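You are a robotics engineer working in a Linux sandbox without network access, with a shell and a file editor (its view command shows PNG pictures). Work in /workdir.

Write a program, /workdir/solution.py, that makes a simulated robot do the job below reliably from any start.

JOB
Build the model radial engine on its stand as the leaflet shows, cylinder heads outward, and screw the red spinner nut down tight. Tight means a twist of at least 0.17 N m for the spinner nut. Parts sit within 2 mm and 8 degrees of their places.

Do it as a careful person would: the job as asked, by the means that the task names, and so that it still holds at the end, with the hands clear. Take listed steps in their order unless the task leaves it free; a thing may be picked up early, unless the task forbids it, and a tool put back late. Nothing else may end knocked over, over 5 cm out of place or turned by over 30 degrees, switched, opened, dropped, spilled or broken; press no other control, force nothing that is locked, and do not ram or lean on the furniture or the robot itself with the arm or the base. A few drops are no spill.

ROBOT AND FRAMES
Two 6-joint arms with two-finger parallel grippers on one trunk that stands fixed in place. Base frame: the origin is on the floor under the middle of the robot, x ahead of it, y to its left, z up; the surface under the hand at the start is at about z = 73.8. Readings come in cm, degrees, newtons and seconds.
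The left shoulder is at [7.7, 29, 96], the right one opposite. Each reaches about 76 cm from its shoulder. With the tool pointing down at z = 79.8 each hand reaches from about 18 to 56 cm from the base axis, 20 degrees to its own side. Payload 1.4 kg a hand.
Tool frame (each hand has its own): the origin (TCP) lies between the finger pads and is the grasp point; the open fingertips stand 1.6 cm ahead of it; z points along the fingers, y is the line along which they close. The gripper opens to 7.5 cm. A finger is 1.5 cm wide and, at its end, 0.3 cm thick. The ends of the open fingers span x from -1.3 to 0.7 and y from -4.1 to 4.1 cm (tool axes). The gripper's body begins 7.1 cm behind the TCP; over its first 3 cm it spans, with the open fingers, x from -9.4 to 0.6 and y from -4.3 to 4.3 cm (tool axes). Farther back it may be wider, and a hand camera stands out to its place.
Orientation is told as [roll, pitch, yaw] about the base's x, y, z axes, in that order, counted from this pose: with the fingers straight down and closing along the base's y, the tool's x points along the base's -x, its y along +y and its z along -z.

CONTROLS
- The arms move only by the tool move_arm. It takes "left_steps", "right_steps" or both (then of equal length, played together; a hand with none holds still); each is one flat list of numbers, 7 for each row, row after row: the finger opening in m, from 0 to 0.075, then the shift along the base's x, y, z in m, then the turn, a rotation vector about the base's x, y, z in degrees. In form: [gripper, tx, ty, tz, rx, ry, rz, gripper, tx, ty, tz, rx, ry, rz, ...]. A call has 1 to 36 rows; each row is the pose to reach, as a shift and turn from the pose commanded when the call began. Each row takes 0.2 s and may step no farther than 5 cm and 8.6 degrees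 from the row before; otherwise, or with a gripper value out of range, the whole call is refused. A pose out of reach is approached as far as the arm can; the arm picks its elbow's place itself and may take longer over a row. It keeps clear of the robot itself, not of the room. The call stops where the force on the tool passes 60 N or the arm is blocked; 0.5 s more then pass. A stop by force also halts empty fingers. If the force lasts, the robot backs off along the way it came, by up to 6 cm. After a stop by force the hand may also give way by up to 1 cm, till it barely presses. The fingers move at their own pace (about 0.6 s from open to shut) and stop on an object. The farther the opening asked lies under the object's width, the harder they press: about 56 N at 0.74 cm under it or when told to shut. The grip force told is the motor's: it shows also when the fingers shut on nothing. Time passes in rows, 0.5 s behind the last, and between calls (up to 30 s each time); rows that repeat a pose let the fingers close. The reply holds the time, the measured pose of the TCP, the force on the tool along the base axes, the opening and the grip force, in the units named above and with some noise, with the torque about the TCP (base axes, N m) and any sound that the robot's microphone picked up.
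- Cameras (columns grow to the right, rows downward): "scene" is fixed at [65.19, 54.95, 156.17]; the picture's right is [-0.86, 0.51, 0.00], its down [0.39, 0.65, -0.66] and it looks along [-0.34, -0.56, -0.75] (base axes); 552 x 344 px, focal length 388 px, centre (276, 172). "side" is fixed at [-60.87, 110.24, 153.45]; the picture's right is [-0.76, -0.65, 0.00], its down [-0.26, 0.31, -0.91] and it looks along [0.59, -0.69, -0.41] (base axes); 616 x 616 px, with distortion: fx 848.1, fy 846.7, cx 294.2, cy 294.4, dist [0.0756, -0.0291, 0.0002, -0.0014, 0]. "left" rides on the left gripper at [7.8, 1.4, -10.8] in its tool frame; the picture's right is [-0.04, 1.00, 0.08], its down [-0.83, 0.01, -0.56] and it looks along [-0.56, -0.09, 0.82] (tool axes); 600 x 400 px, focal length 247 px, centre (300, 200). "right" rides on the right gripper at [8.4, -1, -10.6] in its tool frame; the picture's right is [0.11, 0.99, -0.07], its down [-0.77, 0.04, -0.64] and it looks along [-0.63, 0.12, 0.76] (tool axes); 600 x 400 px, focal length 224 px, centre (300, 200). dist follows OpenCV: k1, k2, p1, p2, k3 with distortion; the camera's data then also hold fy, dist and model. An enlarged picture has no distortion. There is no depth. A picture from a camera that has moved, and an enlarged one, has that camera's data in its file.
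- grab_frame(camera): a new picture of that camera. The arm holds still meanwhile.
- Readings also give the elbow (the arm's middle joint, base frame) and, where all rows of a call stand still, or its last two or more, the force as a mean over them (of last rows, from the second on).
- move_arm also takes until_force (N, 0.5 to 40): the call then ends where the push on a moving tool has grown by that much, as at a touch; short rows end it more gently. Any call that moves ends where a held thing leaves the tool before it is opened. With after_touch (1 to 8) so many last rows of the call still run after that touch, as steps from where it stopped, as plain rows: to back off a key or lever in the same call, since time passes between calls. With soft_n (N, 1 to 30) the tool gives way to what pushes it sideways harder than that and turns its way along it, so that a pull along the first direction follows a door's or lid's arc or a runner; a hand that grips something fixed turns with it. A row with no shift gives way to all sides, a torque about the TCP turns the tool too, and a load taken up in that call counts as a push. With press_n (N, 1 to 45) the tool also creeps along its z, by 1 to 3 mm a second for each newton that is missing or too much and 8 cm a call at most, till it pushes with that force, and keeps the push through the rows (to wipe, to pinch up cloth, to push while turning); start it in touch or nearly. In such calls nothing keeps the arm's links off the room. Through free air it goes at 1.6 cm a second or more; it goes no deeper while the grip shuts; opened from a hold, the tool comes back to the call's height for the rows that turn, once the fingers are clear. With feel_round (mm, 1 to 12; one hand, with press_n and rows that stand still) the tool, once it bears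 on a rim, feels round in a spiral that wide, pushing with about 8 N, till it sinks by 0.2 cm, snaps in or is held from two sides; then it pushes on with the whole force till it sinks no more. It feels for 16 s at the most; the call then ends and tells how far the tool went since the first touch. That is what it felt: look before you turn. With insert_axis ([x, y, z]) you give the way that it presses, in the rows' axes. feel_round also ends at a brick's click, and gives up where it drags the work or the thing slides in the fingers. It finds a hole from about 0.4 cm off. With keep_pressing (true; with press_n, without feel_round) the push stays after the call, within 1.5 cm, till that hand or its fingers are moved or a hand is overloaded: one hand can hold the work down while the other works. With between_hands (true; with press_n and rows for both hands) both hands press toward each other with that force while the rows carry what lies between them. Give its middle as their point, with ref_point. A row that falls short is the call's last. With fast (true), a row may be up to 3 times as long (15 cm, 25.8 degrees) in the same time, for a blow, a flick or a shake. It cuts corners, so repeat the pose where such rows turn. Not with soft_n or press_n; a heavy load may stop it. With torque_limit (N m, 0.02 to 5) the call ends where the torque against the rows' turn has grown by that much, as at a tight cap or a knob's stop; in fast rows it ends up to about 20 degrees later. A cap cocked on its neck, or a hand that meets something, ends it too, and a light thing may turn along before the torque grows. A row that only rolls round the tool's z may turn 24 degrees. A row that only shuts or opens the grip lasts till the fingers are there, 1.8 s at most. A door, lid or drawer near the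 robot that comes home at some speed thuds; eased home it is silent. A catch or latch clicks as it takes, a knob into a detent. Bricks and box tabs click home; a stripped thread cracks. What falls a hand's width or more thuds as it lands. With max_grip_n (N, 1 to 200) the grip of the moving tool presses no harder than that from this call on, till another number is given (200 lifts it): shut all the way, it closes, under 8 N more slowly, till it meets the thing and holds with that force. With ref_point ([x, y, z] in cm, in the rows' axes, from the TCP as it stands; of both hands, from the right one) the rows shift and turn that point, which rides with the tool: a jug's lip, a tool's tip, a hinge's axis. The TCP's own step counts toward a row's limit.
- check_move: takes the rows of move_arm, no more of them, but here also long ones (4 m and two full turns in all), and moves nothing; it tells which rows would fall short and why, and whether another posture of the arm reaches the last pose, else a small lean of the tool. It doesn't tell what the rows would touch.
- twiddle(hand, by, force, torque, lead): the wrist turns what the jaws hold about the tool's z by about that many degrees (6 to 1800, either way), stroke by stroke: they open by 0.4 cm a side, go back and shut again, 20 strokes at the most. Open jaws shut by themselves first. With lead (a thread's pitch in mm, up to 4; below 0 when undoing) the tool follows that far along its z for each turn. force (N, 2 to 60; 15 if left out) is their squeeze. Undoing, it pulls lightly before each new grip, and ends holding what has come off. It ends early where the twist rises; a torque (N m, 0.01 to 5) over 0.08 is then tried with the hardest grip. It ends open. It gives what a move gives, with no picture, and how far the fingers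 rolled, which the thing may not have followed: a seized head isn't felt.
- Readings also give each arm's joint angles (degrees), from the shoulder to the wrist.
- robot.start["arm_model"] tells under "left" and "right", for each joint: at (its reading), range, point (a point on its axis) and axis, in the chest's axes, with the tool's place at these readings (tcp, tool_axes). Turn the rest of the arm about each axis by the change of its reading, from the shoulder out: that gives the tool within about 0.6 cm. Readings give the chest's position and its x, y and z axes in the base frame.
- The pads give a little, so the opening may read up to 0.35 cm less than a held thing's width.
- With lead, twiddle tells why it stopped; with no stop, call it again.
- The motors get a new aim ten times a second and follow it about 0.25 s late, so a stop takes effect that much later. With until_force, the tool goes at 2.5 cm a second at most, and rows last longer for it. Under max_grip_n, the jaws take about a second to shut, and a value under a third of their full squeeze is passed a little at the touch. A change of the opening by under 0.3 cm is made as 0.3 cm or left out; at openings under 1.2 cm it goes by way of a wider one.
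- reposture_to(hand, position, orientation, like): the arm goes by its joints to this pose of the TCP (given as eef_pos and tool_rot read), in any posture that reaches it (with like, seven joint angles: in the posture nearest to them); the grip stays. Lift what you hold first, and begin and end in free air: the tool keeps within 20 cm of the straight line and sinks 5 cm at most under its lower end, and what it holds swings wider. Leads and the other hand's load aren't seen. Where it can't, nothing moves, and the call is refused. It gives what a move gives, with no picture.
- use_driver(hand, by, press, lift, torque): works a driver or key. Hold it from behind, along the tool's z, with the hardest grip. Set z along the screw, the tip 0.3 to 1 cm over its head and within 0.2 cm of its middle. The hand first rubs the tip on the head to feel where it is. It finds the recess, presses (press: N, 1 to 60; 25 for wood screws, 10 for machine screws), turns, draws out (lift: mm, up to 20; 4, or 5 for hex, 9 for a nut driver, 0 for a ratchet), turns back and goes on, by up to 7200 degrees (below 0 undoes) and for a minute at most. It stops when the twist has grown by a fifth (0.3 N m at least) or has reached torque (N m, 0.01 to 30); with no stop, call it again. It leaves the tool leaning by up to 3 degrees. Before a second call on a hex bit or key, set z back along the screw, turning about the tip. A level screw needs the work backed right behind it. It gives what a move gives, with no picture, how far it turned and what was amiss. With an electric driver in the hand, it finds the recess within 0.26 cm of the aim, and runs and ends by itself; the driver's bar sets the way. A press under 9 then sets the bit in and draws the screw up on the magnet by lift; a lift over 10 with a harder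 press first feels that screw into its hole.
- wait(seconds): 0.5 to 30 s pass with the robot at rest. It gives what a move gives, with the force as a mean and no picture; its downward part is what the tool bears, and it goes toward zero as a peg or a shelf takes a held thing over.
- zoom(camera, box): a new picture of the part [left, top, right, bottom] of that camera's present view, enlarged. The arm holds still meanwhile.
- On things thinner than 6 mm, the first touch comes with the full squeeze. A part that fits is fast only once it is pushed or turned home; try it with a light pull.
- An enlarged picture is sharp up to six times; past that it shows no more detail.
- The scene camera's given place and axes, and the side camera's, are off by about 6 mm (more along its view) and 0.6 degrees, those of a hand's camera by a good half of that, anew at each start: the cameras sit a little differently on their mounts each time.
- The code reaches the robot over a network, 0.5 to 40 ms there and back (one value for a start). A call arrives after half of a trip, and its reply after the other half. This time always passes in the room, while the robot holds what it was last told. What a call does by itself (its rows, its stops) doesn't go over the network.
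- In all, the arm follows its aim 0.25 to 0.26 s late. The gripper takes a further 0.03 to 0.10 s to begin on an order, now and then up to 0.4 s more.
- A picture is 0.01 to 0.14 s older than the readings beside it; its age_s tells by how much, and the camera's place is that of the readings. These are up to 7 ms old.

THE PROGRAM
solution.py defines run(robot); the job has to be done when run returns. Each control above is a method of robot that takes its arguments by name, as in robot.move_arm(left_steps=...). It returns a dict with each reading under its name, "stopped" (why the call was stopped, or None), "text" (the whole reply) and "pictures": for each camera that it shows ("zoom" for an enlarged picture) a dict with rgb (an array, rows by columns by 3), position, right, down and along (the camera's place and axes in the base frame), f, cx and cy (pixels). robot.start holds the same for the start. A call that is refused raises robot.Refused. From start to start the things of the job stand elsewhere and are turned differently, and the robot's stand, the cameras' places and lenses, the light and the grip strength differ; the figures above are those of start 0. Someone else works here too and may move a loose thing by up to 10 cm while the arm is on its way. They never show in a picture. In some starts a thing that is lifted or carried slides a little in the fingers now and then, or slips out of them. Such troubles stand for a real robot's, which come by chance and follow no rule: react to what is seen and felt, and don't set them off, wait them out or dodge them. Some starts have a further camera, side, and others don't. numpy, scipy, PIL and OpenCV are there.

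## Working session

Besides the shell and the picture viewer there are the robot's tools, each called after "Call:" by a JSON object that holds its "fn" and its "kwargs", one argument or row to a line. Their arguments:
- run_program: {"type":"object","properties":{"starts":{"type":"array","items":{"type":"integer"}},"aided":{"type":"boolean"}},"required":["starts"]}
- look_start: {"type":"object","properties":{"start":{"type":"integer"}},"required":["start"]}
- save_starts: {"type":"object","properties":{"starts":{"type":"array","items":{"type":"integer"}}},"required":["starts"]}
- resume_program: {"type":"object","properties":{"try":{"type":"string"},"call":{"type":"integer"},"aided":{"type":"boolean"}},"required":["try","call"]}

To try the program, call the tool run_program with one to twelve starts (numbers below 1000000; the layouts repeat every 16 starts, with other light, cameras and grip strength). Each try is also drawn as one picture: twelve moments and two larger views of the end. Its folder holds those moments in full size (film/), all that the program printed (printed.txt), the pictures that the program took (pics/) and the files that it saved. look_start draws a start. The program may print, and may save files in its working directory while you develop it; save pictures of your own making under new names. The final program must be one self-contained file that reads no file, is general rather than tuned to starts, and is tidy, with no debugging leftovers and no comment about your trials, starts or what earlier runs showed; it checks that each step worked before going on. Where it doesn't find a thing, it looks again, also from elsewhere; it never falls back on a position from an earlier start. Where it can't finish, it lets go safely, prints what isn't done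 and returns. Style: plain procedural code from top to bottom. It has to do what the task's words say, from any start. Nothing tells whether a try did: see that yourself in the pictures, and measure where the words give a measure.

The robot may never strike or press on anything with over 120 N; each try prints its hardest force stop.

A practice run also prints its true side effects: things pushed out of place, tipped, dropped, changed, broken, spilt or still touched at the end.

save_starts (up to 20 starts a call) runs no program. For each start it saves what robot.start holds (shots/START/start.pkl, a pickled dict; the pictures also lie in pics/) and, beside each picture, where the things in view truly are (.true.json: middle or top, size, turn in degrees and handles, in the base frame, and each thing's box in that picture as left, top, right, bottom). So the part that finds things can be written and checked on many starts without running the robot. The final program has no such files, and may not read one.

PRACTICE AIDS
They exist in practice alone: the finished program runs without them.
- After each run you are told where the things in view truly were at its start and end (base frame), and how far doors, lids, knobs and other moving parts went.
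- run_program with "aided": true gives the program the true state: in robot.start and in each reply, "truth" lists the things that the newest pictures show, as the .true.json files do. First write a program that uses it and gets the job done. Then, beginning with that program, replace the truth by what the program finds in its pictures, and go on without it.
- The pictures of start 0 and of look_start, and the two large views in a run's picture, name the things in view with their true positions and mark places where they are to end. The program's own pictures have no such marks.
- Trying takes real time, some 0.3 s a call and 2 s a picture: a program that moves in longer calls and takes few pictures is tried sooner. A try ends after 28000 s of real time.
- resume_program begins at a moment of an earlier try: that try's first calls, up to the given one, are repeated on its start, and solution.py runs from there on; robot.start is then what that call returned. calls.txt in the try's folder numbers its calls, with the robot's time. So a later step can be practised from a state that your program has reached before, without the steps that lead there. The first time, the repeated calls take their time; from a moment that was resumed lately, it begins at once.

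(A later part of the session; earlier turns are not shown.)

```bash
cd /workdir && cat src/j_planning.py src/l_nut.py src/z_run.py
```

```text
# ---------------------------------------------------------------- planning how to take a part and where to put it

PLAY, HOVER, LIFT = 1.1, 5.0, 3.5
ABOVE_CASE = {"crankshaft": -SOCKET_DEPTH, "brass gear": 0, "ignition ring": 0, "gear cover": 1.3, "steel gear": 2.7,
              "nose case": 3.8, "spacer": 5.2, "propeller": 6.3, "spinner nut": 7.7}
ANY_PITCH, STEEP, FAR_REACHING = np.arange(-180, 180, 7.5), np.arange(-45, 61, 7.5), np.r_[-45:30:7.5, 30:49:3, 54, 60]
# Each hold: the point between the pads, how far the tips reach past it, the width, yaws, rolls, pitches, and a cost.
HOLDS = {
    "crankshaft": [((0, 0, 4.0), 0.9, 0.99, range(0, 90, 15), [0], ANY_PITCH, 0),
                   ((0, 0, 6.0), 0.9, 0.99, range(0, 90, 15), [0], ANY_PITCH, 1.5)],
    "cylinder": [((1.2, 0, BARREL_HEIGHT), 0.9, 2.78, (0, 180), (-8, 0, 8), FAR_REACHING, 0),
                 ((1.2, 0, BARREL_HEIGHT), 0.6, 2.78, (0, 180), (-15, 15), FAR_REACHING, 0.3),
                 ((1.2, 0, BARREL_HEIGHT), 0.5, 2.78, (0, 180), (-20, 20), FAR_REACHING, 1.2),
                 ((1.2, 0, BARREL_HEIGHT), 0.5, 2.78, (0, 180), (-27, 27), STEEP, 5),
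                 ((1.2, 0, 1.5), 0.6, 3.0, (0, 180), (-98, -90, -82, 82, 90, 98), FAR_REACHING, 2),
                 ((0, 0, 1.7), 0.7, 5.4, (90, 270), [0], ANY_PITCH, 2)],
    "brass gear": [((0, 0, 0.85), 0.55, 5.82, [0], [0], STEEP, 0)],
    "ignition ring": [((0, side * 3.5, 1.05), 0.55, 0.99, [0], [0], STEEP, 0) for side in (1, -1)],
    "gear cover": [((0, 0, 0.7), 0.45, 5.4, [0], [0], ANY_PITCH, 0)],
    "steel gear": [((0, 0, 0.8), 0.55, 3.4, [0], [0], ANY_PITCH, 0)],
    "nose case": [((0, 0, 0.7), 0.45, 4.0, [0], [0], ANY_PITCH, 0)],
    "spacer": [((0, 0, 0.8), 0.55, 2.2, [0], [0], ANY_PITCH, 0)],
    "propeller": [((0, 0, 0.85), 0.55, 2.8, (0, 180), [0], STEEP, 0),
                  ((0, 0, 0.85), 0.55, 2.8, (-20, 20, 160, 200), [0], STEEP, 0.5)],
    "spinner nut": [((0, 0, 0.75), 0.5, 2.61, [0], [0], ANY_PITCH, 0)]}


def grasps_for(w, kind):
    """The ways to hold a part, each with the tool's pose in the part's frame."""
    grasps = []
    for point, past, width, yaws, rolls, pitches, cost in HOLDS[kind.name]:
        for yaw, roll, pitch in product(yaws, rolls, pitches):
            tool = spin(1, -pitch) @ POINT_DOWN @ shift(0, 0, past - 1.6)
            excess = max(0, -carry(tool, FINGER.solids[1].corners)[:, 2].min() - past) * (abs(pitch) < 61)
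            tool = shift(np.multiply(point, w.scale)) @ spin(0, roll) @ spin(2, yaw) @ shift(0, 0, excess) @ tool
            grasps.append(Record(tool=tool, width=width * w.scale, opening=min(OPEN, width * w.scale + PLAY), cost=cost))
    return grasps


def obstacles(w, without=None):
    return w.furniture + as_bodies(part for part in w.built + w.loose if part is not without)


def free_seats(w, kind):
    """Where a part may end, the hardest to reach first, with the heights above that at which it comes in, meets its
    guide and is let go."""
    if kind.name == "cylinder":
        poses = w.stand @ spin(2, PIN_ANGLES) @ shift(CYLINDER_OUT * w.scale, 0, PLATE_TOP * w.scale)
        poses = [pose for pose in poses if all(length(pose[:3, 3] - part.pose[:3, 3]) > 2 for part in w.built)]
        poses.sort(key=lambda pose: -min(length(pose[:3, 3] - shoulder) for shoulder in SHOULDER.values()))
        rim, above = PIN_HEIGHT, 2.1
    else:
        turns = np.arange(0, 180 if kind.name == "propeller" else 1, 20)
        poses = w.stand @ spin(2, turns) @ shift(0, 0, (CASE_TOP + ABOVE_CASE[kind.name]) * w.scale)
        rim = above = SOCKET_DEPTH if kind.name == "crankshaft" else SHAFT_LENGTH - SOCKET_DEPTH - ABOVE_CASE[kind.name]
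    short = {"ignition ring": 0.95, "spinner nut": 0.72}.get(kind.name, 0)
    return [Record(pose=pose, above=above * w.scale, rim=rim * w.scale, short=short * w.scale, cost=2.5 * (k > 0),
                   part=None, seat=True) for k, pose in enumerate(poses)]


def seats_for(w, kind):
    """The seats to choose from now: the cylinders go in one by one from the far side."""
    return free_seats(w, kind)[:1 if kind.count > 1 else None]


def lying_place(w, part):
    """Where a part lies, and how far it has to be lifted straight up from there."""
    out, height = length(part.pose[:2, 3] - w.stand[:2, 3]), part.pose[2, 3] - w.stand[2, 3]
    round_shaft = len(w.built) > 0 and out < (3 if part.kind.name == "ignition ring" else 0.8)
    above = max(LIFT, round_shaft * ((CASE_TOP - SOCKET_DEPTH + SHAFT_LENGTH) * w.scale + 1.5 - height))
    return Record(pose=part.pose, above=above, short=0.0, cost=0.0, part=part, seat=False)


def spare_places(w, parts, askew):
    """Free places on the board where a part can be put down and taken anew: upright or, if need be, also askew."""
    kind = parts[0].kind
    grid = np.array(list(product(np.arange(w.edges[0] + 4, w.edges[1] - 4), np.arange(w.edges[2] + 4, w.edges[3] - 4))))
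    points = carry(w.board, np.c_[grid, np.zeros(len(grid))])
    others = [part for part in w.loose if len(parts) > 1 or part is not parts[0]]
    free = distances(points + (0, 0, 0.8), [(w.stand_shape, w.stand @ shift(0, 0, -2))] + as_bodies(others), 7)
    spots = {np.argmin(length(points[:, :2] - wish) - 5 * free) for wish in product((30, 40), range(-30, 31, 15))}
    tipped = [resting(kind.shape, spin(axis, angle)) for axis, angle in product((0, 1), (-14, 14))]
    return [Record(pose=shift(points[k]) @ spin(2, turn) @ rest, above=LIFT, short=0.0, part=None, seat=False,
                   cost=0.4 * (7 - free[k]) + 2 * (lean(rest) > 1))
            for k, rest in product(spots, kind.rests + tipped if askew else kind.rests[:1])
            for turn in range(0, 360 if lean(rest) > 1 else max(1, kind.period), 30)]


def way_out(tool):
    """The direction nearest to straight up in which open fingers slide off a part."""
    return unit((0, 0, 1) - tool[..., :3, 1] * tool[..., 2:3, 1])


def reach_cost(w, arm, tools, place, least=2.5):
    """Prefers postures away from the joints' limits, a tool that points down, and poses that haven't failed before."""
    stops = [tools, raised(tools, (0, 0, place.above + 1.5)), raised(tools, HOVER * way_out(tools))]
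    room = joints_for(arm, np.array(stops))[1].min(0)
    slant = 180 - lean(tools)
    corners = np.vstack([PALM.solids[0].corners, arm.mount[:3, 3], (-9.8, 3, -5.2), (-9.8, -3, -5.2)])
    lowest = (tools[..., 2, :3] @ corners.T).min(-1) + tools[..., 2, 3] - w.stand[2, 3]
    possible = (room > least) & (slant < 95) & (lowest > (-BOARD_THICKNESS if place.part else 0.2))
    cost = np.where(possible, 40 / np.maximum(room, 1) ** 1.5 + (slant / 35) ** 2, np.inf)
    for failed in arm.failed:
        cost += 4 * np.exp(-(((tools - failed) / (0.6, 0.6, 0.6, 3)) ** 2).sum((-1, -2)))
    return cost


def crowding_cost(w, arm, kind, grasp, tool, place, leeway=0.0):
    """Prefers grasps that leave room around the hand; infinite where hand or part would touch something."""
    tool = raised(tool, (0, 0, place.short))
    pose = tool @ inverse(grasp.tool)
    bodies = obstacles(w, place.part)
    stops = [raised(tool, height * way_out(tool)) for height in (0, 0.7, 2.5, HOVER, max(HOVER, place.above))]
    q = joints_for(arm, np.array(stops))[0]
    free = clearance(arm, q, grasp.opening, bodies) + leeway
    if min(free.min(), clearance(arm, q[:3], grasp.opening, [(kind.shape, pose)]).min() + 2 * leeway) < 0:
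        return np.inf
    least = free[1:].min()
    if not place.seat and place.part is None:
        least = min(least, distances(carry(pose, kind.skin), bodies[1:], 2).min() - 0.8)
    return 6 * max(0.0, 0.75 - least) if least >= 0 else np.inf


def cheapest_route(costs, extra, lying, goal):
    """The legs (from, grasp, to) of the cheapest way to a goal, given the cost of each grasp at each place."""
    reached, steps, best, route = np.where(lying, extra, np.inf), [], np.inf, None
    for _ in range(4):
        taking = reached[:, None] + costs
        putting = taking.min(0) + costs
        steps.append((taking.argmin(0), putting.argmin(1)))
        reached = np.where(lying, np.inf, putting.min(1) + extra + 3)
        end = np.where(goal, reached, np.inf).argmin()
        if goal[end] and reached[end] < best:
            best, route = reached[end], []
            for origins, grasps in steps[::-1]:
                route.insert(0, (origins[grasps[end]], grasps[end], end))
                end = route[0][0]
        reached[goal] = np.inf
        if reached.min() + 3 > best:
            break
    return route


def plan(w, parts, askew=False, leeway=0.0, aside=False):
    """The next leg on the best way to bring one of these like parts to its seat, directly or by way of the board,
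    or only aside."""
    kind = parts[0].kind
    spares = spare_places(w, parts, askew)
    if aside:
        goals, spares = [place for place in spares if length(place.pose[:3, 3] - parts[0].pose[:3, 3]) > 10], []
    else:
        goals = seats_for(w, kind)
    places = [lying_place(w, part) for part in parts] + goals + spares
    role, extra = np.repeat((0, 1, 2), (len(parts), len(goals), len(spares))), np.array([place.cost for place in places])
    grasps = grasps_for(w, kind)
    tools = spin(2, np.arange(0, 360, kind.period or 15))[:, None] @ np.array([grasp.tool for grasp in grasps])
    choices = list(product(w.arms.values(), grasps))
    costs = np.array([np.hstack([reach_cost(w, arm, place.pose @ tools, place) for arm in w.arms.values()])
                      for place in places])
    costs += [grasp.cost for _, grasp in choices]
    if kind.name == "spinner nut" and not aside:
        costs[len(parts)] += 25 / np.maximum(np.isfinite(costs[len(parts)]).sum(0), 1)
    least, checked = costs.min(1), set()
    while (route := cheapest_route(least, extra, role == 0, role == 1)) and len(checked) < 8000:
        ends = [(place, costs[place, :, choice].argmin(), choice) for start, choice, end in route for place in (start, end)]
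        if checked.issuperset(ends):
            (start, start_turn, choice), (end, end_turn, _) = ends[:2]
            arm, grasp = choices[choice]
            note("plan", kind.name, len(checked), places[start].pose[:2, 3], [(choices[c][0].hand[0], round(float(costs[p, t, c]), 1), int(180 - lean(places[p].pose @ tools[t, c % len(grasps)]))) for p, t, c in ends], "ASKEW" * askew, "ASIDE" * aside, leeway or "")  #dev
            return Record(arm=arm, grasp=grasp, part=places[start].part, place=places[end], aside=aside,
                          take=places[start].pose @ tools[start_turn, choice % len(grasps)],
                          put=places[end].pose @ tools[end_turn, choice % len(grasps)])
        for place, turn, choice in sorted(set(ends) - checked):
            checked.add((place, turn, choice))
            arm, grasp = choices[choice]
            tool = places[place].pose @ tools[turn, choice % len(grasps)]
            cost = crowding_cost(w, arm, kind, grasp, tool, places[place], leeway)
            costs[place, turn, choice] += cost
            least[place, choice] = costs[place, :, choice].min()
            if cost > 1:
                break
    return None


def next_leg(w, kind):
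    """What to move next to get a part of this kind seated: one that fell on the stand first, a neighbour at worst."""
    parts = [part for part in w.loose if part.kind is kind]
    parts = [part for part in parts if on_stand(w, part.pose[:3, 3])] or parts
    if not parts:
        return None
    leg = plan(w, parts) or plan(w, parts, askew=True) or plan(w, parts, askew=True, leeway=0.3)
    for other in sorted(w.loose, key=lambda other: distances(parts[0].pose[None, :3, 3], as_bodies([other]), 50)[0]):
        if not leg and other is not parts[0] and distances(parts[0].pose[None, :3, 3], as_bodies([other]), 9)[0] < 7:
            leg = plan(w, [other], aside=True)
    return leg


def replan(w, leg, seat_allowed):
    """Settles where the held part goes, now that it is known how it really sits in the fingers."""
    arm, kind = leg.arm, leg.part.kind
    leg.grasp.tool = inverse(leg.part.in_hand)
    turns = spin(2, np.arange(0, 360, kind.period or 7.5))
    for places in ([leg.place], seats_for(w, kind), spare_places(w, [leg.part], False), spare_places(w, [leg.part], True)):
        options, best = [], np.inf
        for place in places:
            if seat_allowed or not place.seat:
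                tools = place.pose @ turns @ leg.grasp.tool
                costs = reach_cost(w, arm, tools, place, 1.5) + length(offset(leg.put, tools)[:, 3:]) / 30
                options += [(cost + place.cost, tool, place) for cost, tool in zip(costs, tools)]
        for cost, tool, place in sorted(options, key=lambda option: option[0])[:400]:
            if cost < best and (cost := cost + crowding_cost(w, arm, kind, leg.grasp, tool, place, 0.3)) < best:
                best, leg.put, leg.place = cost, tool, place
        if best < np.inf:
            if kind.name == "spinner nut" and leg.place.seat:
                leg.put = [*stroke_for(w, arm, leg.place.pose, leg.grasp), leg.put][0]
            return True
    return False


# ---------------------------------------------------------------- screwing the nut down

THREAD_TURNS, TIGHT_TWIST, LIGHT_GRIP, FULL_GRIP, STROKE_STEP = 6.6, 0.26, 14, 200, 5


def stroke_for(w, arm, seat, grasp):
    """Tool poses along the longest clockwise stroke about the shaft that the arm can make with a grasp on the nut."""
    tools = seat @ spin(2, np.arange(360, 0, -STROKE_STEP)) @ grasp.tool
    q, room = joints_for(arm, tools)
    good = np.minimum(room, joints_for(arm, raised(tools, (0, 0, 3)))[1]) > 4
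    if good.any():
        good[good] = clearance(arm, q[good], grasp.opening, w.furniture) > 1
    runs = ndimage.label(np.tile(good, 2))[0]
    run = np.flatnonzero(runs == 1 + np.bincount(runs, minlength=2)[1:].argmax()) % len(tools)
    return tools[run[max(0, len(run) - 31) // 2:][:31]]


def turn_nut(w, arm, tools, pace, **options):
    return play(w, arm, leading(arm, joints_for(arm, tools[1:])[0], pace), **options)


def see_nut(w, arm, kind, goal, height):
    """The nut's seat as seen from here and how high the nut stands above it, or None where it isn't on the shaft."""
    view = look_at(w, arm, kind, goal, 1.5)
    if (seat := see_seat(w, arm, view, goal, (kind.shape, goal @ shift(0, 0, height)))) is None:
        return None
    result = best_of(measure(view, kind, seat @ shift(0, 0, start), stiffness((0.1, 0.1, 0.3), 3), [(w.engine, w.stand)], 0.2)
                     for start in (height, 0.4))
    miss = offset(seat, alike(kind, result.pose, seat))
    note("NUT", result.support, miss); overlay(view, [(kind.shape, result.pose)], "nut")  #dev
    return (seat, miss[2]) if result.support > LIKELY and length(miss[:2]) < 0.5 and length(miss[3:]) < 10 else None


def start_nut(w, leg):
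    """Gives the held nut its first turn, pressing it lightly onto the thread."""
    arm, held = leg.arm, leg.arm.tool @ leg.part.in_hand
    axis = shift(*leg.seat[:2, 3], held[2, 3])
    turns = spin(2, -STROKE_STEP * np.arange(max(4, len(stroke_for(w, arm, leg.place.pose, leg.grasp)))))
    turn_nut(w, arm, axis @ turns @ shift(0, 0, -0.25) @ shift(-held[:3, 3]) @ arm.tool, 3)


def screw_down(w, nearer, part, goal):
    """Runs the nut down with a light grip, and tightens it until the twist ends two strokes in a row."""
    kind, part.pose, w.astray = part.kind, goal, part
    options = [(arm, grasp) for arm, grasp in product(w.arms.values(), grasps_for(w, kind)) if lean(grasp.tool) > 125]
    arm, grasp = max(options, key=lambda option: len(stroke_for(w, option[0], goal, option[1]))
                     + 2 * (option[0] is nearer) - ((180 - lean(option[1].tool)) / 16) ** 2)
    stroke, arm.opening = inverse(goal) @ stroke_for(w, arm, goal, grasp), grasp.opening
    note("strokes", arm.hand, len(stroke), 180 - lean(grasp.tool))  #dev
    w.loose.append(part)
    park(w, w.arms[OTHER[arm.hand]])
    arrived = len(stroke) > 1 and travel(w, arm, raised(goal @ stroke[0], (0, 0, 4)))
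    forget(w, part)
    seen, turned, stops = arrived and see_nut(w, arm, kind, goal, 0.7), 0, 0
    while seen and stops < 2 and turned < 2 * 360 * THREAD_TURNS:
        tools = seen[0] @ shift(0, 0, np.clip(seen[1], 0, 1) + 0.12) @ stroke
        renew_aim(w, arm)
        here = length(offset(arm.tool, tools)[:, 3:]).argmin()
        follow(w, arm, joints_for(arm, tools[here::-1])[0], 1.5)
        if seen := see_nut(w, arm, kind, goal, seen[1]):
            note("back", offset(tools[0], arm.tool), turned)  #dev
            if turned < 360 * THREAD_TURNS and seen[1] > -0.05 and not stops:
                set_fingers(w, arm, 0, max_grip_n=LIGHT_GRIP)
                turn_nut(w, arm, raised(tools, (0, 0, -0.15)), 3)
            else:
                set_fingers(w, arm, 0, max_grip_n=FULL_GRIP)
                turn_nut(w, arm, tools, 0.5, torque_limit=TIGHT_TWIST)
            done = length(offset(tools[0], arm.tool)[3:])
            tight = "torque grew" in (w.reply["stopped"] or "") and seen[1] < 0.25 and arm.gap > 0.8 * grasp.width
            note("stroke", done, tight, arm.gap, w.reply[arm.hand + "_torque"])  #dev
            stops, turned = tight * (1 + stops * (done < 30)), turned + max(done, 40)
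            set_fingers(w, arm, grasp.opening, max_grip_n=FULL_GRIP)
    let_go(w, arm, grasp.opening)
    return stops == 2 and see_nut(w, arm, kind, goal, 0) is not None


# ---------------------------------------------------------------- the job

def fallen_home(w, kind):
    """A loose part of this kind that has fallen into a seat by itself, with that seat."""
    for part, seat in product(w.loose, free_seats(w, kind)):
        if part.kind is kind and not part.unseated:
            goal = alike(kind, seat.pose, part.pose)
            if close_to(raised(goal, (0, 0, seat.short / 2)), part.pose, 0.9, 14):
                return part, goal
    return None


def build_one(w, kind):
    """Gets one more part of a kind built in; tells whether that worked."""
    before, vain_looks = len(w.built), 0
    for _ in range(16):
        checkpoint(w)  #dev
        if w.in_doubt:
            look_again(w)
        known, w.in_doubt = len(w.loose + w.built), False
        if found := fallen_home(w, kind):
            note("FALLEN HOME")  #dev
            forget(w, found[0])
            finish(w, w.arms["right"], *found)
        elif leg := next_leg(w, kind):
            if pick(w, leg):
                put(w, leg)
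        else:
            note("NO PLAN")  #dev
            w.in_doubt, vain_looks = True, vain_looks + 1
        w.in_doubt |= len(w.loose + w.built) < known
        if len(w.built) > before or vain_looks > 3:
            break
    return len(w.built) > before


def build(w):
    """Builds the parts in, in the leaflet's order; stops at a part that can't be had or seated."""
    for kind in w.kinds.values():
        while lacking(kind, w.built):
            if not build_one(w, kind):
                return


def run(robot):
    robot = Counted(robot)  #dev
    w = Record(robot=robot, arms={hand: new_arm(hand, robot.start) for hand in SIDE}, built=[], loose=[], refuted=[],
               astray=None, in_doubt=False)
    resize_kit(w, 1.0)
    take_in(w, robot.start)
    if robot.start["t"] > 1: w = resumed(robot); globals()["survey"] = lambda w: True  #dev
    try:
        if survey(w):
            build(w)
    except robot.Refused as refusal:
        print("The robot refused a call:", refusal)
    for arm in w.arms.values():
        lay_down(w, arm)
        park(w, arm)
    undone = [kind.name for kind in w.kinds.values() if lacking(kind, w.built)]
    print("Not done: " + ", ".join(undone) + "." if undone else "The engine is built and its spinner nut is tight.")
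    print("calls", DEV.calls, "wait", int(DEV.wait), "cpu", int(time.process_time()))  #dev
```

```bash
cd /workdir && cat src/k_handling.py; cat dev/hooks.py dev/build.py dev/sub.py
```

```text
# ---------------------------------------------------------------- close looks

def look_at(w, arm, kind, pose, margin):
    return close_up(w, arm, carry(pose, kind.shape.hull.middle), kind.shape.hull.radius + margin)


def see_lying(w, arm, part):
    """Measures a loose part from where the hand is; tells whether it still lies there, and forgets it if not."""
    kind, others, middle = part.kind, obstacles(w, part)[1:], carry(part.pose, part.kind.shape.hull.middle)
    view, poses = look_at(w, arm, kind, part.pose, 1.5), [part.pose]
    if not on_stand(w, middle):
        turns = turns_on_table(w, kind, kind.rests if lean(part.pose) > 30 else kind.rests[:1], middle)
        poses.append(match(w, [view], kind, turns, middle, others).pose)
    starts = [levelled(view, kind.shape, search(view, kind.shape, [pose], 1.0, others)[0][1], pose[2, 3])
              for pose in poses if pose is not None]
    result = best_of(measure(view, kind, pose, stiffness((1, 1, 0.2), 5), others, 0.1) for pose in starts)
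    note("lying", kind.name, result.support, offset(part.pose, alike(kind, result.pose, part.pose)), "lean", lean(result.pose), "z", result.pose[2, 3] - w.stand[2, 3])  #dev
    overlay(view, [(kind.fine, result.pose)], f"lying {result.support:.2f}", others)  #dev
    if result.support < LIKELY:
        note("NOT THERE")  #dev
        forget(w, part)
        w.refuted.append(part)
        return False
    part.pose = alike(kind, upright(result.pose) if lean(result.pose) < 5 else result.pose, part.pose)
    return True


def see_held(w, arm):
    """Measures how a part sits in the fingers, in which it may have slid or turned; returns the picture."""
    part, kind, others = arm.held, arm.held.kind, [(w.engine, w.stand)]
    pose = arm.tool @ part.in_hand
    view = look_at(w, arm, kind, pose, 1)
    if outline(view, kind.shape, pose, others)[3].sum() < 0.6 * outline(view, kind.shape, pose)[3].sum():
        note("held hidden")  #dev
        return view
    belief = stiffness((0.3, 0.06, 0.3), (3, 6, 2), arm.tool)
    results = [measure(view, kind, pose, belief, others, 0.12)]
    if part.support and not close_to(pose, alike(kind, results[0].pose, pose), 0.12, 2):
        unmoved = measure(view, kind, pose, 100 * belief, others, 0.02)
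        results = [unmoved] if unmoved.support > results[0].support - 0.03 else results
    if results[0].support < (part.support or 1) - 0.05:
        turned, line = arm.tool @ spin(1, np.arange(-40, 41, 4)) @ part.in_hand, unit(pose[:3, 3] - view.pose[:3, 3])
        starts = search(view, kind.shape, np.vstack([raised(turned, k * line) for k in (-0.5, 0, 0.5, 1)]), 1.2, others)
        found = [measure(view, kind, start, belief, others, 0.1) for _, start in starts[:4]]
        results += [result for result in found if result.support > results[0].support + 0.03]
    result = best_of(results)
    seen = inverse(arm.tool) @ alike(kind, result.pose, pose)
    note("held", np.array([r.support for r in results]), int(result.seen), offset(part.in_hand, seen), "gap", arm.gap, "SLID" * bool(part.support and not close_to(part.in_hand, seen, 0.25, 4)))  #dev
    overlay(view, [(kind.fine, result.pose)], f"held {result.support:.2f}", others)  #dev
    if result.support > 0.5:
        part.in_hand, part.support = seen, result.support
    return view


def see_seat(w, arm, view, seat, part_body):
    """Where a seat on the engine is, as seen from this posture of the arm; None where the engine doesn't show."""
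    views = [view, close_up(w, arm, carry(w.stand, (0, 0, CASE_TOP)), PLATE_RADIUS)]
    result = fit(views, w.engine, w.stand, stiffness(0.3, 0.5), [part_body], 0.25)
    if result.support < SURE:
        starts = search(views[1], w.engine, w.stand @ spin(2, np.arange(-8, 9, 2)), 2, [part_body], 0.12)[:3]
        result = best_of([result] + [fit(views, w.engine, pose, stiffness(0.5, (0.5, 0.5, 2)), [part_body], 0.3)
                                     for _, pose in starts])
    note("engine", result.support, int(result.seen), offset(w.stand, result.pose), "WEAK" * bool(result.support < 0.68))  #dev
    overlay(views[-1], [(w.engine, result.pose)], f"engine {result.support:.2f}", [part_body])  #dev
    w.in_doubt |= result.support < LIKELY or not close_to(result.pose, w.stand, 1.1, 5)
    return result.pose @ inverse(w.stand) @ seat if result.support > LIKELY else None


def sits(view, kind, pose, seat, short=0.0):
    """Whether a measured pose is that of the seat, or up to short above it; along the line of sight the measure is
    less sure."""
    miss = offset(seat, alike(kind, pose, seat))
    miss[2] -= np.clip(miss[2], -0.15, short)
    line = unit(carry(pose, kind.shape.hull.middle) - view.pose[:3, 3])
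    along = miss[:3] @ line
    note("sits?", kind.name, offset(seat, alike(kind, pose, seat)), "along", along, "across", length(miss[:3] - along * line))  #dev
    return abs(along) < 0.4 and length(miss[:3] - along * line) < 0.2 and length(miss[3:]) < 6


def inspect(w, arm, part, goal):
    """Whether a part that was let go sits in its seat, as seen from where the hand is or else from better places.
    A part that lies beside its seat counts as loose again."""
    kind, others, results = part.kind, [(w.engine, w.stand)], []
    part.pose, w.astray = goal, part
    w.loose.append(part)
    for hand, bearing in ((arm.hand, None), (arm.hand, -10), (OTHER[arm.hand], -50), (arm.hand, -70)):
        arm = w.arms[hand]
        if bearing and not (park(w, w.arms[OTHER[hand]]) and aim_camera(w, arm, goal[:3, 3], 22, bearing * SIDE[hand], 25)):
            continue
        view = look_at(w, arm, kind, goal, 1.5)
        if (seat := see_seat(w, arm, view, goal, (kind.shape, goal))) is None:
            continue
        result = best_of(measure(view, kind, pose, stiffness(0.3, 4), others, 0.1)
                         for pose in (seat, search(view, kind.shape, [seat], 1.2, others)[0][1]))
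        overlay(view, [(kind.fine, result.pose)], f"released {result.support:.2f}", others)  #dev
        note("RELEASED" if not bearing else "REVIEWED", result.support, int(result.seen))  #dev
        if result.support > LIKELY and result.seen > 150:
            result.pose = goal @ inverse(seat) @ result.pose
            results.append(result)
            if sits(view, kind, fused(kind, results), goal):
                forget(w, part)
                return True
    if len(results) > 1:
        part.pose, part.unseated = fused(kind, results), True
    else:
        forget(w, part)
    note("NOT SEATED", len(results))  #dev
    return False


# ---------------------------------------------------------------- taking parts up and putting them down

def still_holds(w, arm):
    if arm.held and not arm.aim_known:
        set_fingers(w, arm, 0)
    if arm.held and arm.gap < 0.45 * arm.held.width:
        note("LOST", arm.held.kind.name, arm.tool[:3, 3])  #dev
        w.astray, arm.held.pose, arm.held = arm.held, arm.tool, None
    return arm.held is not None


def has_slid(leg):
    return not close_to(inverse(leg.grasp.tool), leg.part.in_hand, 0.35, 4)


def let_go(w, arm, opening, height=HOVER):
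    set_fingers(w, arm, opening)
    arm.held = None
    slide(w, arm, raised(arm.tool, height * way_out(arm.tool)))


def forget(w, part):
    w.loose = [other for other in w.loose if other is not part]


def build_in(w, part, pose):
    part.pose = pose
    w.built.append(part)
    piece = moved(part.kind.shape, inverse(w.stand) @ pose)
    if part.kind.name == "propeller":  # its blades may turn
        piece = Record(edges=piece.edges[length(piece.edges[:, :2]) < 1.5 * w.scale], solids=piece.solids[:1])
    w.engine = joined(w.engine, piece)
    if len(w.built + w.loose) == sum(kind.count for kind in w.kinds.values()):
        w.astray = None


def pick(w, leg):
    """Looks at the part from above, grips it and lifts it; tells whether it is in the hand."""
    arm, part, grasp = leg.arm, leg.part, leg.grasp
    arm.opening, hold = grasp.opening, inverse(part.pose) @ leg.take
    park(w, w.arms[OTHER[arm.hand]])
    if not travel(w, arm, raised(leg.take, max(HOVER, lying_place(w, part).above) * way_out(leg.take))):
        arm.failed.append(leg.take)
        return False
    if not see_lying(w, arm, part):
        arm.failed.append(leg.take)
        return False
    tool, place = part.pose @ hold, lying_place(w, part)
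    if (not close_to(leg.take, tool, 2, 20) or reach_cost(w, arm, tool, place, 0.8) == np.inf
            or crowding_cost(w, arm, part.kind, grasp, tool, place, 0.35) == np.inf):
        note("REPLAN pick")  #dev
        return False
    leg.take = tool
    if home_in(w, arm, raised(tool, 2.5 * way_out(tool))) and home_in(w, arm, tool):
        note("at", offset(tool, arm.tool))  #dev
        set_fingers(w, arm, 0)
    note("shut", arm.gap, grasp.width, offset(tool, arm.tool))  #dev
    if not -0.6 < arm.gap - grasp.width < 0.25:
        note("BAD GRIP", arm.gap)  #dev
        let_go(w, arm, grasp.opening)
        arm.failed.append(tool)
        see_lying(w, arm, part)
        return False
    forget(w, part)
    arm.held, part.width, part.support = part, grasp.width, None
    part.in_hand = inverse(arm.tool) @ tool @ inverse(grasp.tool)
    part.in_hand[1, 3] = inverse(grasp.tool)[1, 3]
    slide(w, arm, raised(tool, (0, 0, place.above)))
    if still_holds(w, arm):
        see_held(w, arm)
    return still_holds(w, arm)


def bring(w, leg, seat_allowed):
    """Carries the held part to just above where it goes."""
    arm = leg.arm
    for _ in range(6):
        if not still_holds(w, arm) or not replan(w, leg, seat_allowed):
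            return False
        arrived = travel(w, arm, raised(leg.put, (0, 0, leg.place.above + 1.2)))
        if not still_holds(w, arm):
            return False
        leg.view = see_held(w, arm)
        if not arrived:
            arm.failed.append(leg.put)
        elif not has_slid(leg):
            return True
    return False


def insert(w, leg):
    """Lines the held part up with its seat and lowers it; where it lands beside the seat, lifts it and tries anew."""
    arm, part, place, shape = leg.arm, leg.part, leg.place, leg.part.kind.shape
    goal = leg.put @ inverse(leg.grasp.tool)
    stages = np.unique(np.maximum(place.rim - np.array([1.7, 3.7, np.inf]), place.short - 0.35))[::-1]
    aside, scatter = np.zeros(3), np.random.default_rng(len(arm.failed))
    seat = see_seat(w, arm, leg.view, goal, (shape, arm.tool @ part.in_hand))
    for attempt in range(8):
        if seat is None or has_slid(leg):
            break
        tool = seat @ inverse(part.in_hand)
        start = max(place.rim + 0.6, arm.tool[2, 3] - tool[2, 3] - 0.4)
        push(w, arm, [raised(tool, (0, 0, height)) for height in (start, place.rim + 0.45)], 0.8)
        if not still_holds(w, arm):
            break
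        renew_aim(w, arm)
        seat = see_seat(w, arm, see_held(w, arm), goal, (shape, arm.tool @ part.in_hand))
        if seat is None or has_slid(leg):
            break
        note("rel", offset(seat, arm.tool @ part.in_hand))  #dev
        tool = shift(aside) @ seat @ inverse(part.in_hand)
        push(w, arm, [raised(tool, (0, 0, height)) for height in (place.rim + 0.3, stages[0])], 0.3)
        for reached, height in zip(stages, stages[1:]):
            if still_holds(w, arm) and arm.tool[2, 3] - tool[2, 3] < reached + 1.1:
                push(w, arm, [raised(tool, (0, 0, height))], 0.8)
        note("down", attempt, offset(seat, arm.tool @ part.in_hand), w.reply[arm.hand + "_wrist_force"])  #dev
        if not still_holds(w, arm):
            break
        view = see_held(w, arm)
        seat = leg.seat = see_seat(w, arm, view, goal, (shape, arm.tool @ part.in_hand))
        if seat is not None and sits(view, part.kind, arm.tool @ part.in_hand, seat, place.short):
            return True
        if seat is not None:
            miss = offset(seat, arm.tool @ part.in_hand)[:3]
            aside = np.clip(0.7 * aside - 0.4 * miss + scatter.normal(0, 0.02 * attempt, 3), -0.3, 0.3)
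    note("INSERT FAILED")  #dev
    if not arm.held:
        set_fingers(w, arm, leg.grasp.opening)
    push(w, arm, [raised(arm.tool, (0, 0, leg.put[2, 3] + place.above + 1.2 - arm.tool[2, 3]))], 1.0)
    return False


def set_down(w, leg):
    """Lowers the held part onto the board and leaves it there."""
    arm, part = leg.arm, leg.part
    part.pose = leg.put @ inverse(leg.grasp.tool)
    push(w, arm, [shift(0, 0, height) @ part.pose @ inverse(part.in_hand) for height in (1, -0.2)], 0.7)
    let_go(w, arm, leg.grasp.opening)
    w.loose.append(part)


def put(w, leg):
    """Seats the held part, or sets it down on the board where that is the plan or the seat can't be had."""
    arm, part, kind = leg.arm, leg.part, leg.part.kind
    for seat_allowed in (not leg.aside, not leg.aside, False):
        if not bring(w, leg, seat_allowed):
            break
        if not leg.place.seat:
            return set_down(w, leg)
        if insert(w, leg):
            if kind.name == "spinner nut":
                start_nut(w, leg)
            let_go(w, arm, leg.grasp.opening, max(HOVER, leg.place.above + 1))
            return finish(w, arm, part, leg.put @ inverse(leg.grasp.tool))
        arm.failed.append(leg.put)
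    if still_holds(w, arm):
        note("PUT BACK")  #dev
        leg.put, leg.grasp.tool = leg.take, inverse(part.in_hand)
        if travel(w, arm, raised(leg.put, (0, 0, LIFT))):
            set_down(w, leg)
        else:
            lay_down(w, arm)


def finish(w, arm, part, goal):
    """Counts a part as built in once it is seen to sit in its seat or, the nut, is screwed tight."""
    if screw_down(w, arm, part, goal) if part.kind.name == "spinner nut" else inspect(w, arm, part, goal):
        build_in(w, part, goal)


def lay_down(w, arm):
    """Lowers what the hand holds straight down until it touches, and lets go of it there."""
    if still_holds(w, arm):
        note("LAY DOWN")  #dev
        w.astray, pose = arm.held, arm.tool @ arm.held.in_hand
        w.astray.pose = resting(arm.held.kind.shape, pose, floor_at(w, pose[:3, 3]))
        path = straight(arm, arm.tool, w.astray.pose @ inverse(arm.held.in_hand))[0]
        play(w, arm, leading(arm, path, 0.5), until_force=8)
        let_go(w, arm, arm.gap + PLAY)


import pickle, time, os
np.set_printoptions(precision=2, suppress=True, linewidth=200)
DEV = Record(t0=time.time(), calls=0, pics=0, wait=0.0, log=None, reply={})
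def note(*a):
    if DEV.log is None: DEV.log = open("log.txt", "w", buffering=1)
    print(f"[{time.time()-DEV.t0:4.0f}s c{DEV.calls} p{DEV.pics}]", *[round(float(x), 2) if isinstance(x, (float, np.floating)) else x for x in a], file=DEV.log)
class Counted:
    def __init__(s, robot): s.r = robot; s.start = robot.start; s.Refused = robot.Refused
    def __getattr__(s, name):
        def f(**kw):
            t = time.time(); DEV.calls += 1
            r = getattr(s.r, name)(**kw); DEV.wait += time.time() - t; DEV.pics += len(r.get("pictures") or ())
            for k in r:
                if k not in s.start and "allow" not in k and k not in ("truth",) and "mean" not in k and "so far" not in k and name != "zoom": note("KEY", k, r[k])
            return r
        return f
def dump(name, thing):
    class P(pickle.Pickler):
        def reducer_override(s, o):
            if isinstance(o, Counted): return (type(None), ())
            if isinstance(o, Record) and hasattr(o, "smoothed"): return (Record, (), {**o.__dict__, "smoothed": {}})
            return NotImplemented
    with open(name + ".pkl", "wb") as f: P(f).dump(thing)
cv2.setNumThreads(1)
def remember(view, arm):
    with open("views.pkl", "ab") as f: pickle.dump((DEV.pics, view.pose, view.f, view.centre, arm.hand, arm.tool, arm.gap, arm.readings), f)
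    view.n = DEV.pics
def overlay(view, bodies, text="", others=()):
    im = (255 * (view.rgb[:, :, ::-1] / 255.) ** .75).astype("uint8").copy()
    for i, (shape, pose) in enumerate(bodies):
        P = outline(view, shape, pose, list(others) + [b for j, b in enumerate(bodies) if j != i], 4)[1]
        px = project(view, P).round().astype(int); im[px[:, 1], px[:, 0]] = [(0, 255, 0), (255, 255, 0), (255, 0, 255)][i % 3]
    cv2.putText(im, f"p{view.n} c{DEV.calls} {text}", (3, 14), 0, 0.5, (0, 255, 255), 1)
    cv2.imwrite(f"o{view.n:04d}.jpg", im, [cv2.IMWRITE_JPEG_QUALITY, 92])
def restored(robot, path):
    w = pickle.load(open(path, "rb")); w.robot = Counted(robot); DEV.calls = int(os.path.basename(path)[1:-4])
    resize_kit(w, w.scale)
    for p in w.loose + w.built + [a.held for a in w.arms.values() if a.held]: p.kind = w.kinds[p.kind.name]
    w.furniture = [w.furniture[0], (w.stand_shape, w.stand), w.leaflet]
    w.engine = joined(w.stand_shape, *[moved(p.kind.shape, inverse(w.stand) @ p.pose) for p in w.built])
    take_in(w, robot.start); return w
def checkpoint(w):
    kinds, shape = w.kinds, w.stand_shape
    parts = w.loose + w.built
    light = Record(**{**vars(w), "kinds": None, "stand_shape": None, "reply": {k: v for k, v in w.reply.items() if k != "pictures"},
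                      "loose": [Record(**{**vars(p), "kind": Record(name=p.kind.name)}) for p in w.loose], "built": [Record(**{**vars(p), "kind": Record(name=p.kind.name)}) for p in w.built],
                      "engine": None, "furniture": w.furniture[:1]})
    dump(f"w{DEV.calls}", light); pickle.dump(light.reply, open(f"w{DEV.calls}.key", "wb"))
    note("==== checkpoint", DEV.calls, "built", len(w.built))
def resumed(robot):
    import glob
    key = lambda r: list(r["left_eef_pos"]) + list(r["right_eef_pos"]) + [r["t"]]
    d = lambda f: round(length(np.subtract(key(pickle.load(open(f, "rb"))), key(robot.start))), 1)
    f = min(sorted(glob.glob("/workdir/runs/*/w[0-9]*.key")), key=d)
    w = restored(robot.r, f[:-4] + ".pkl"); note(f, d(f)); pass
    return w
#!/usr/bin/env python3
# usage: build.py [final | probe_file]
import glob,sys,re
arg=sys.argv[1] if len(sys.argv)>1 else ''
s=''.join(open(f).read() for f in sorted(glob.glob('/workdir/src/[a-z]_*.py')))
if arg=='final': s=''.join(l for l in s.splitlines(True) if not l.rstrip().endswith('#dev'))
else: s+=open('/workdir/dev/hooks.py').read()+(open(arg).read() if arg else '')
compile(s,'solution.py','exec'); open('/workdir/solution.py','w').write(s); print(len(s.splitlines()),'lines')
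def sub(f,a,b,n=1):
    import glob
    f=glob.glob('/workdir/src/'+f+'_*.py')[0] if len(f)==1 else f
    s=open(f).read(); assert a in s,(f,a); open(f,'w').write(s.replace(a,b,n))
```

```bash
cd /workdir && cp -r src tmp/src_c6 && cat dev/nut.py && python3 dev/nut.py 024 025 && cat tmp/ring.py && cat dev/ev.sh dev/lg.sh
```

```text
import re,sys,glob
for d in sorted(sum([glob.glob(f'/workdir/runs/{a}*/log.txt') for a in sys.argv[1:]],[])):
    out=[]; z=None; lost=''
    for l in open(d):
        if m:=re.search(r'strokes (.*)',l): out.append('['+m[1]+']')
        if m:=re.search(r'NUT \S+ \[(.*)\]',l): z=float(m[1].split()[2]); lost=''
        if 'STOPPED' in l and 'left the tool' in l: lost='L'
        if m:=re.search(r'stroke (\S+) (\w+) (\S+) \[(.*)\]',l): out.append(f"{z*100:.0f}/{float(m[1]):.0f}{lost}{'T' if m[2]=='True' else ''}/{float(m[4].split(',')[2])*100:.0f}")
    if out: print(d.split('/')[3][4:],len(out)-1,*out[:2],'..',*out[-9:],f'end {z}')
start11 27 [left 23 45.0] 67/110/7 .. 19/110/5 16/110/7 8/110/8 4/109/12 4/108/52 3/13T/13 3/108/50 3/12T/9 3/11T/8 end -0.0
start13 20 [right 29 22.5] 71/139/6 .. 29/139/7 25/140/10 21/139/3 19/140/9 14/140/7 12/138/37 11/138/24 11/1T/5 11/1T/5 end 0.07
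start2 19 [right 31 7.5] 69/150/9 .. 18/149/5 12/150/4 13/149/7 6/149/4 6/148/23 5/112L/1 4/112L/-1 4/2T/7 6/0T/6 end 0.06
start3 18 [right 31 0.0] 65/149/6 .. 29/150/4 25/150/7 20/150/2 17/150/5 18/149/8 7/149/5 4/149/13 9/1T/8 7/0T/8 end -0.08
start5 22 [right 25 37.5] 55/119/8 .. 10/120/7 6/119/10 3/119/20 1/119/26 2/119/18 2/120/3 4/119/26 3/1T/6 1/1T/5 end 0.02
start6 26 [right 23 52.5] 77/110/4 .. 28/110/4 24/110/5 21/110/8 18/110/1 15/109/10 11/110/7 8/109/35 6/1T/12 7/1T/16 end 0.07
start17 19 [right 31 7.5] 68/150/10 .. 24/150/4 21/150/6 16/150/2 11/150/0 6/150/7 2/120L/6 4/111L/1 3/1T/3 4/0T/6 end 0.1
start23 18 [right 31 7.5] 69/150/6 .. 27/150/11 22/150/6 16/150/6 14/150/8 10/150/2 8/149/16 9/148/35 4/0T/8 4/0T/8 end 0.22
start24 20 [right 31 7.5] 60/149/7 .. 9/149/17 9/118L/-1 6/103L/2 5/106L/10 12/78L/-5 4/110L/-1 9/114L/5 12/2T/9 14/1T/8 end 0.09
start28 20 [right 28 37.5] 55/135/8 .. 14/135/5 10/135/8 7/134/27 3/134/27 3/134/28 3/134/28 3/134/27 3/1T/7 2/8T/4 end 0.05
start30 18 [right 31 7.5] 52/150/6 .. 20/150/6 18/150/5 14/148/28 3/149/20 11/150L/2 13/148/25 9/148/20 9/0T/1 8/1T/-2 end 0.09
start32 19 [right 30 37.5] 66/145/3 .. 26/145/9 24/145/7 19/145/6 16/144/8 12/145/8 8/145/4 6/144/28 5/1T/14 3/1T/18 end 0.09
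start47 22 [left 25 37.5] 65/120/8 .. 25/120/6 22/120/10 19/120/6 16/120/8 11/120/8 8/120/6 6/118/28 5/1T/16 6/1T/11 end 0.07
exec(open('/workdir/dev/base.py').read())
import re
for run in sys.argv[1:]:
    log=open(f'runs/{run}/log.txt').read().splitlines()
    cp=[(int(m[1]),int(m[2]),int(m[3])) for l in log if (m:=re.search(r' p(\d+)\] ==== checkpoint (\d+) built (\d+)',l))]
    V=runviews(run); out=[]
    eng=[int(m[1]) for l in log if (m:=re.search(r' p(\d+)\] engine',l))]
    for k,(p,c,n) in enumerate(cp):
        if n<12: continue
        w=loadw(f'{run}/w{c}'); ring=w.built[11]
        E=joined(w.stand_shape,*[moved(q.kind.shape,inverse(w.stand)@q.pose) for q in w.built if q is not ring and q.kind.name!='propeller'])
        ns=[e for e in eng if p<=e<(cp[k+1][0] if k+1<len(cp) else 9999)]
        for e in (ns[-9:] if k==len(cp)-1 else []):
            v=withpic(run,V[e]); r=fit([v],E,w.stand,stiffness(.3,.5),[(ring.kind.shape,ring.pose)],.25)
            seat=r.pose@inverse(w.stand)@ring.pose
            m=measure(v,ring.kind,seat,stiffness((.3,.3,.05),(.5,.5,4)),[(E,r.pose)],.12)
            out.append(f'{n}:{offset(seat,m.pose)[0]:.2f},{offset(seat,m.pose)[1]:.2f}')
    print(run,' '.join(out))
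#!/bin/bash
# counts of events per try of a run
for d in /workdir/runs/$1_*; do echo -n "$(basename $d): "; grep -oE 'NOT THERE|BAD GRIP|SLID|WEAK|REVIEWED|NOT SEATED|INSERT FAILED|LOST|REPLAN|tight travel|STOPPED [a-zA-Z]+ [a-z]*|LOOK AGAIN|STAND MOVED|FALLEN HOME|NO PLAN|ASKEW|ASIDE|PUT BACK|LAY DOWN|REFUSED|down [1-9]|held hidden|KEY' $d/log.txt | sort | uniq -c | sed -E 's/^ +//' | tr '\n' ';'; echo; done
#!/bin/bash
# usage: lg.sh rundir pattern from_call to_call [width]
awk -v a=${3:-0} -v b=${4:-99999} '{ if (match($0,/ c[0-9]+ p/)) { c=substr($0,RSTART+2,RLENGTH-4)+0; if (c>=a && c<=b) print } }' /workdir/runs/$1/log.txt | grep -E "$2" | sed -E 's/^\[ *[0-9]+s //; s/ +/ /g; s/\[ /[/g; s/ \]/]/g; s/np.float64//g' | cut -c1-${5:-130}
```

```bash
cd /workdir && tail -42 runs/024_start11/log.txt | sed -E 's/^\[ *[0-9]+s //; s/ +/ /g; s/\[ /[/g; s/ \]/]/g' | cut -c1-170; tail -32 runs/024_start11/calls.txt | grep -v zoom | cut -c1-200; ls runs/024_start11 | grep -vE '^(o[0-9]|w[0-9])'
```

```text
c777 p343] back [-0.03 0.05 -0.07 0.04 0.03 -0.09] 1977.63
c780 p343] stroke 110.0 False 2.37 [0.07, -0.03, 0.05]
c785 p345] engine 0.66 2346 [-0.11 0.14 -0.06 -0.13 0.29 0.08] WEAK
c785 p345] NUT 0.82 [-0.01 0.03 0.16 0.89 0.16 -0.]
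c785 p345] back [0.01 0.05 0.05 0.08 0.21 0.08] 2087.63
c788 p345] stroke 110.05 False 2.46 [0.0, -0.12, 0.07]
c793 p347] engine 0.64 2363 [-0.19 0.12 0.01 0.01 0.28 0.14] WEAK
c793 p347] NUT 0.86 [0. 0.06 0.08 0.58 0.56 -0.]
c793 p347] back [-0.02 -0.07 -0.04 0.09 0.14 -0.11] 2197.68
c796 p347] stroke 110.19 False 2.39 [0.02, -0.08, 0.08]
c801 p349] engine 0.64 2310 [-0.15 0.11 0. 0.1 0.2 0.24] WEAK
c801 p349] NUT 0.85 [-0.18 -0.04 0.04 -0.06 -0.09 0.]
c801 p349] back [0.19 -0.06 0.06 -0.24 0.05 -0.28] 2307.86
c804 p349] stroke 109.36 False 2.39 [0.02, -0.05, 0.12]
c809 p351] engine 0.65 2335 [-0.14 0.13 -0.02 -0.07 0.12 0.04] WEAK
c809 p351] NUT 0.88 [-0.03 0. 0.04 0.22 1.19 -0.]
c809 p351] back [0.05 0.09 -0.06 0.15 0.02 0.16] 2417.22
c812 p351] stroke 107.78 False 2.37 [0.06, -0.06, 0.52]
c817 p353] engine 0.64 2354 [-0.15 0.12 -0.02 -0.21 0.11 -0.26] WEAK
c817 p353] NUT 0.84 [0.02 0.03 0.03 0.75 0.9 -0.]
c817 p353] back [-0.1 -0.06 0.04 0.14 -0. 0.14] 2525.0
c819 p353] KEY stopped in row 14 (left hand) the torque grew by the amount asked; the commanded pose is now the measured one
c819 p353] STOPPED stopped in row 14 (left hand): the torque grew by the amount asked; the commanded pose is now the measured one []
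c819 p353] stroke 12.54 True 2.35 [0.01, 0.05, 0.13]
c824 p355] engine 0.65 2357 [-0.15 0.13 -0.02 -0.03 0.21 -0.23] WEAK
c824 p355] NUT 0.84 [-0.06 0.03 0.03 1.35 -1.56 -0.]
c824 p355] back [-0.02 -0.08 -0.01 -0.17 -0.46 0.19] 2565.0
c827 p355] stroke 108.02 False 2.37 [0.02, -0.01, 0.5]
c832 p357] engine 0.64 2372 [-0.17 0.12 -0.02 -0.17 0.18 -0.59] WEAK
c832 p357] NUT 0.85 [0.04 0.04 0.03 0.85 0.6 -0.]
c832 p357] back [-0.06 -0.05 -0.06 0.05 0.25 0.08] 2673.02
c834 p357] KEY stopped in row 13 (left hand) the torque grew by the amount asked; the commanded pose is now the measured one
c834 p357] STOPPED stopped in row 13 (left hand): the torque grew by the amount asked; the commanded pose is now the measured one []
c834 p357] stroke 11.95 True 2.35 [0.0, -0.01, 0.09]
c839 p359] engine 0.64 2362 [-0.15 0.14 -0.02 -0.12 0.17 -0.6] WEAK
c839 p359] NUT 0.81 [-0.02 0.01 0.03 1.36 -1.64 -0.]
c839 p359] back [-0.08 0.11 0.06 0.14 0.04 0.08] 2713.02
c841 p359] KEY stopped in row 12 (left hand) the torque grew by the amount asked; the commanded pose is now the measured one
c841 p359] STOPPED stopped in row 12 (left hand): the torque grew by the amount asked; the commanded pose is now the measured one []
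c841 p359] stroke 10.66 True 2.33 [0.02, -0.03, 0.08]
c846 p361] engine 0.6 1272 [0.03 0.27 0.07 0.13 -0.01 -0.27] WEAK
c846 p361] NUT 0.84 [0.06 0.08 -0. 1.51 0.43 0.]
818 1312.3 s move_arm
819 1318.4 s move_arm
820 1319.8 s move_arm
821 1320.5 s reposture_to
822 1322.0 s move_arm
825 1324.5 s move_arm
826 1338.2 s move_arm
827 1345.8 s move_arm
828 1347.1 s move_arm
829 1351.0 s move_arm
830 1353.1 s move_arm
833 1355.7 s move_arm
834 1360.7 s move_arm
835 1362.0 s move_arm
836 1362.8 s reposture_to
837 1364.3 s move_arm
840 1366.9 s move_arm
841 1371.7 s move_arm
842 1373.0 s move_arm
843 1374.2 s move_arm
844 1376.5 s move_arm
847 1378.4 s reposture_to
848 1382.8 s move_arm
calls.txt
film
film.png
log.txt
pics
printed.txt
solution.py
views.pkl
```

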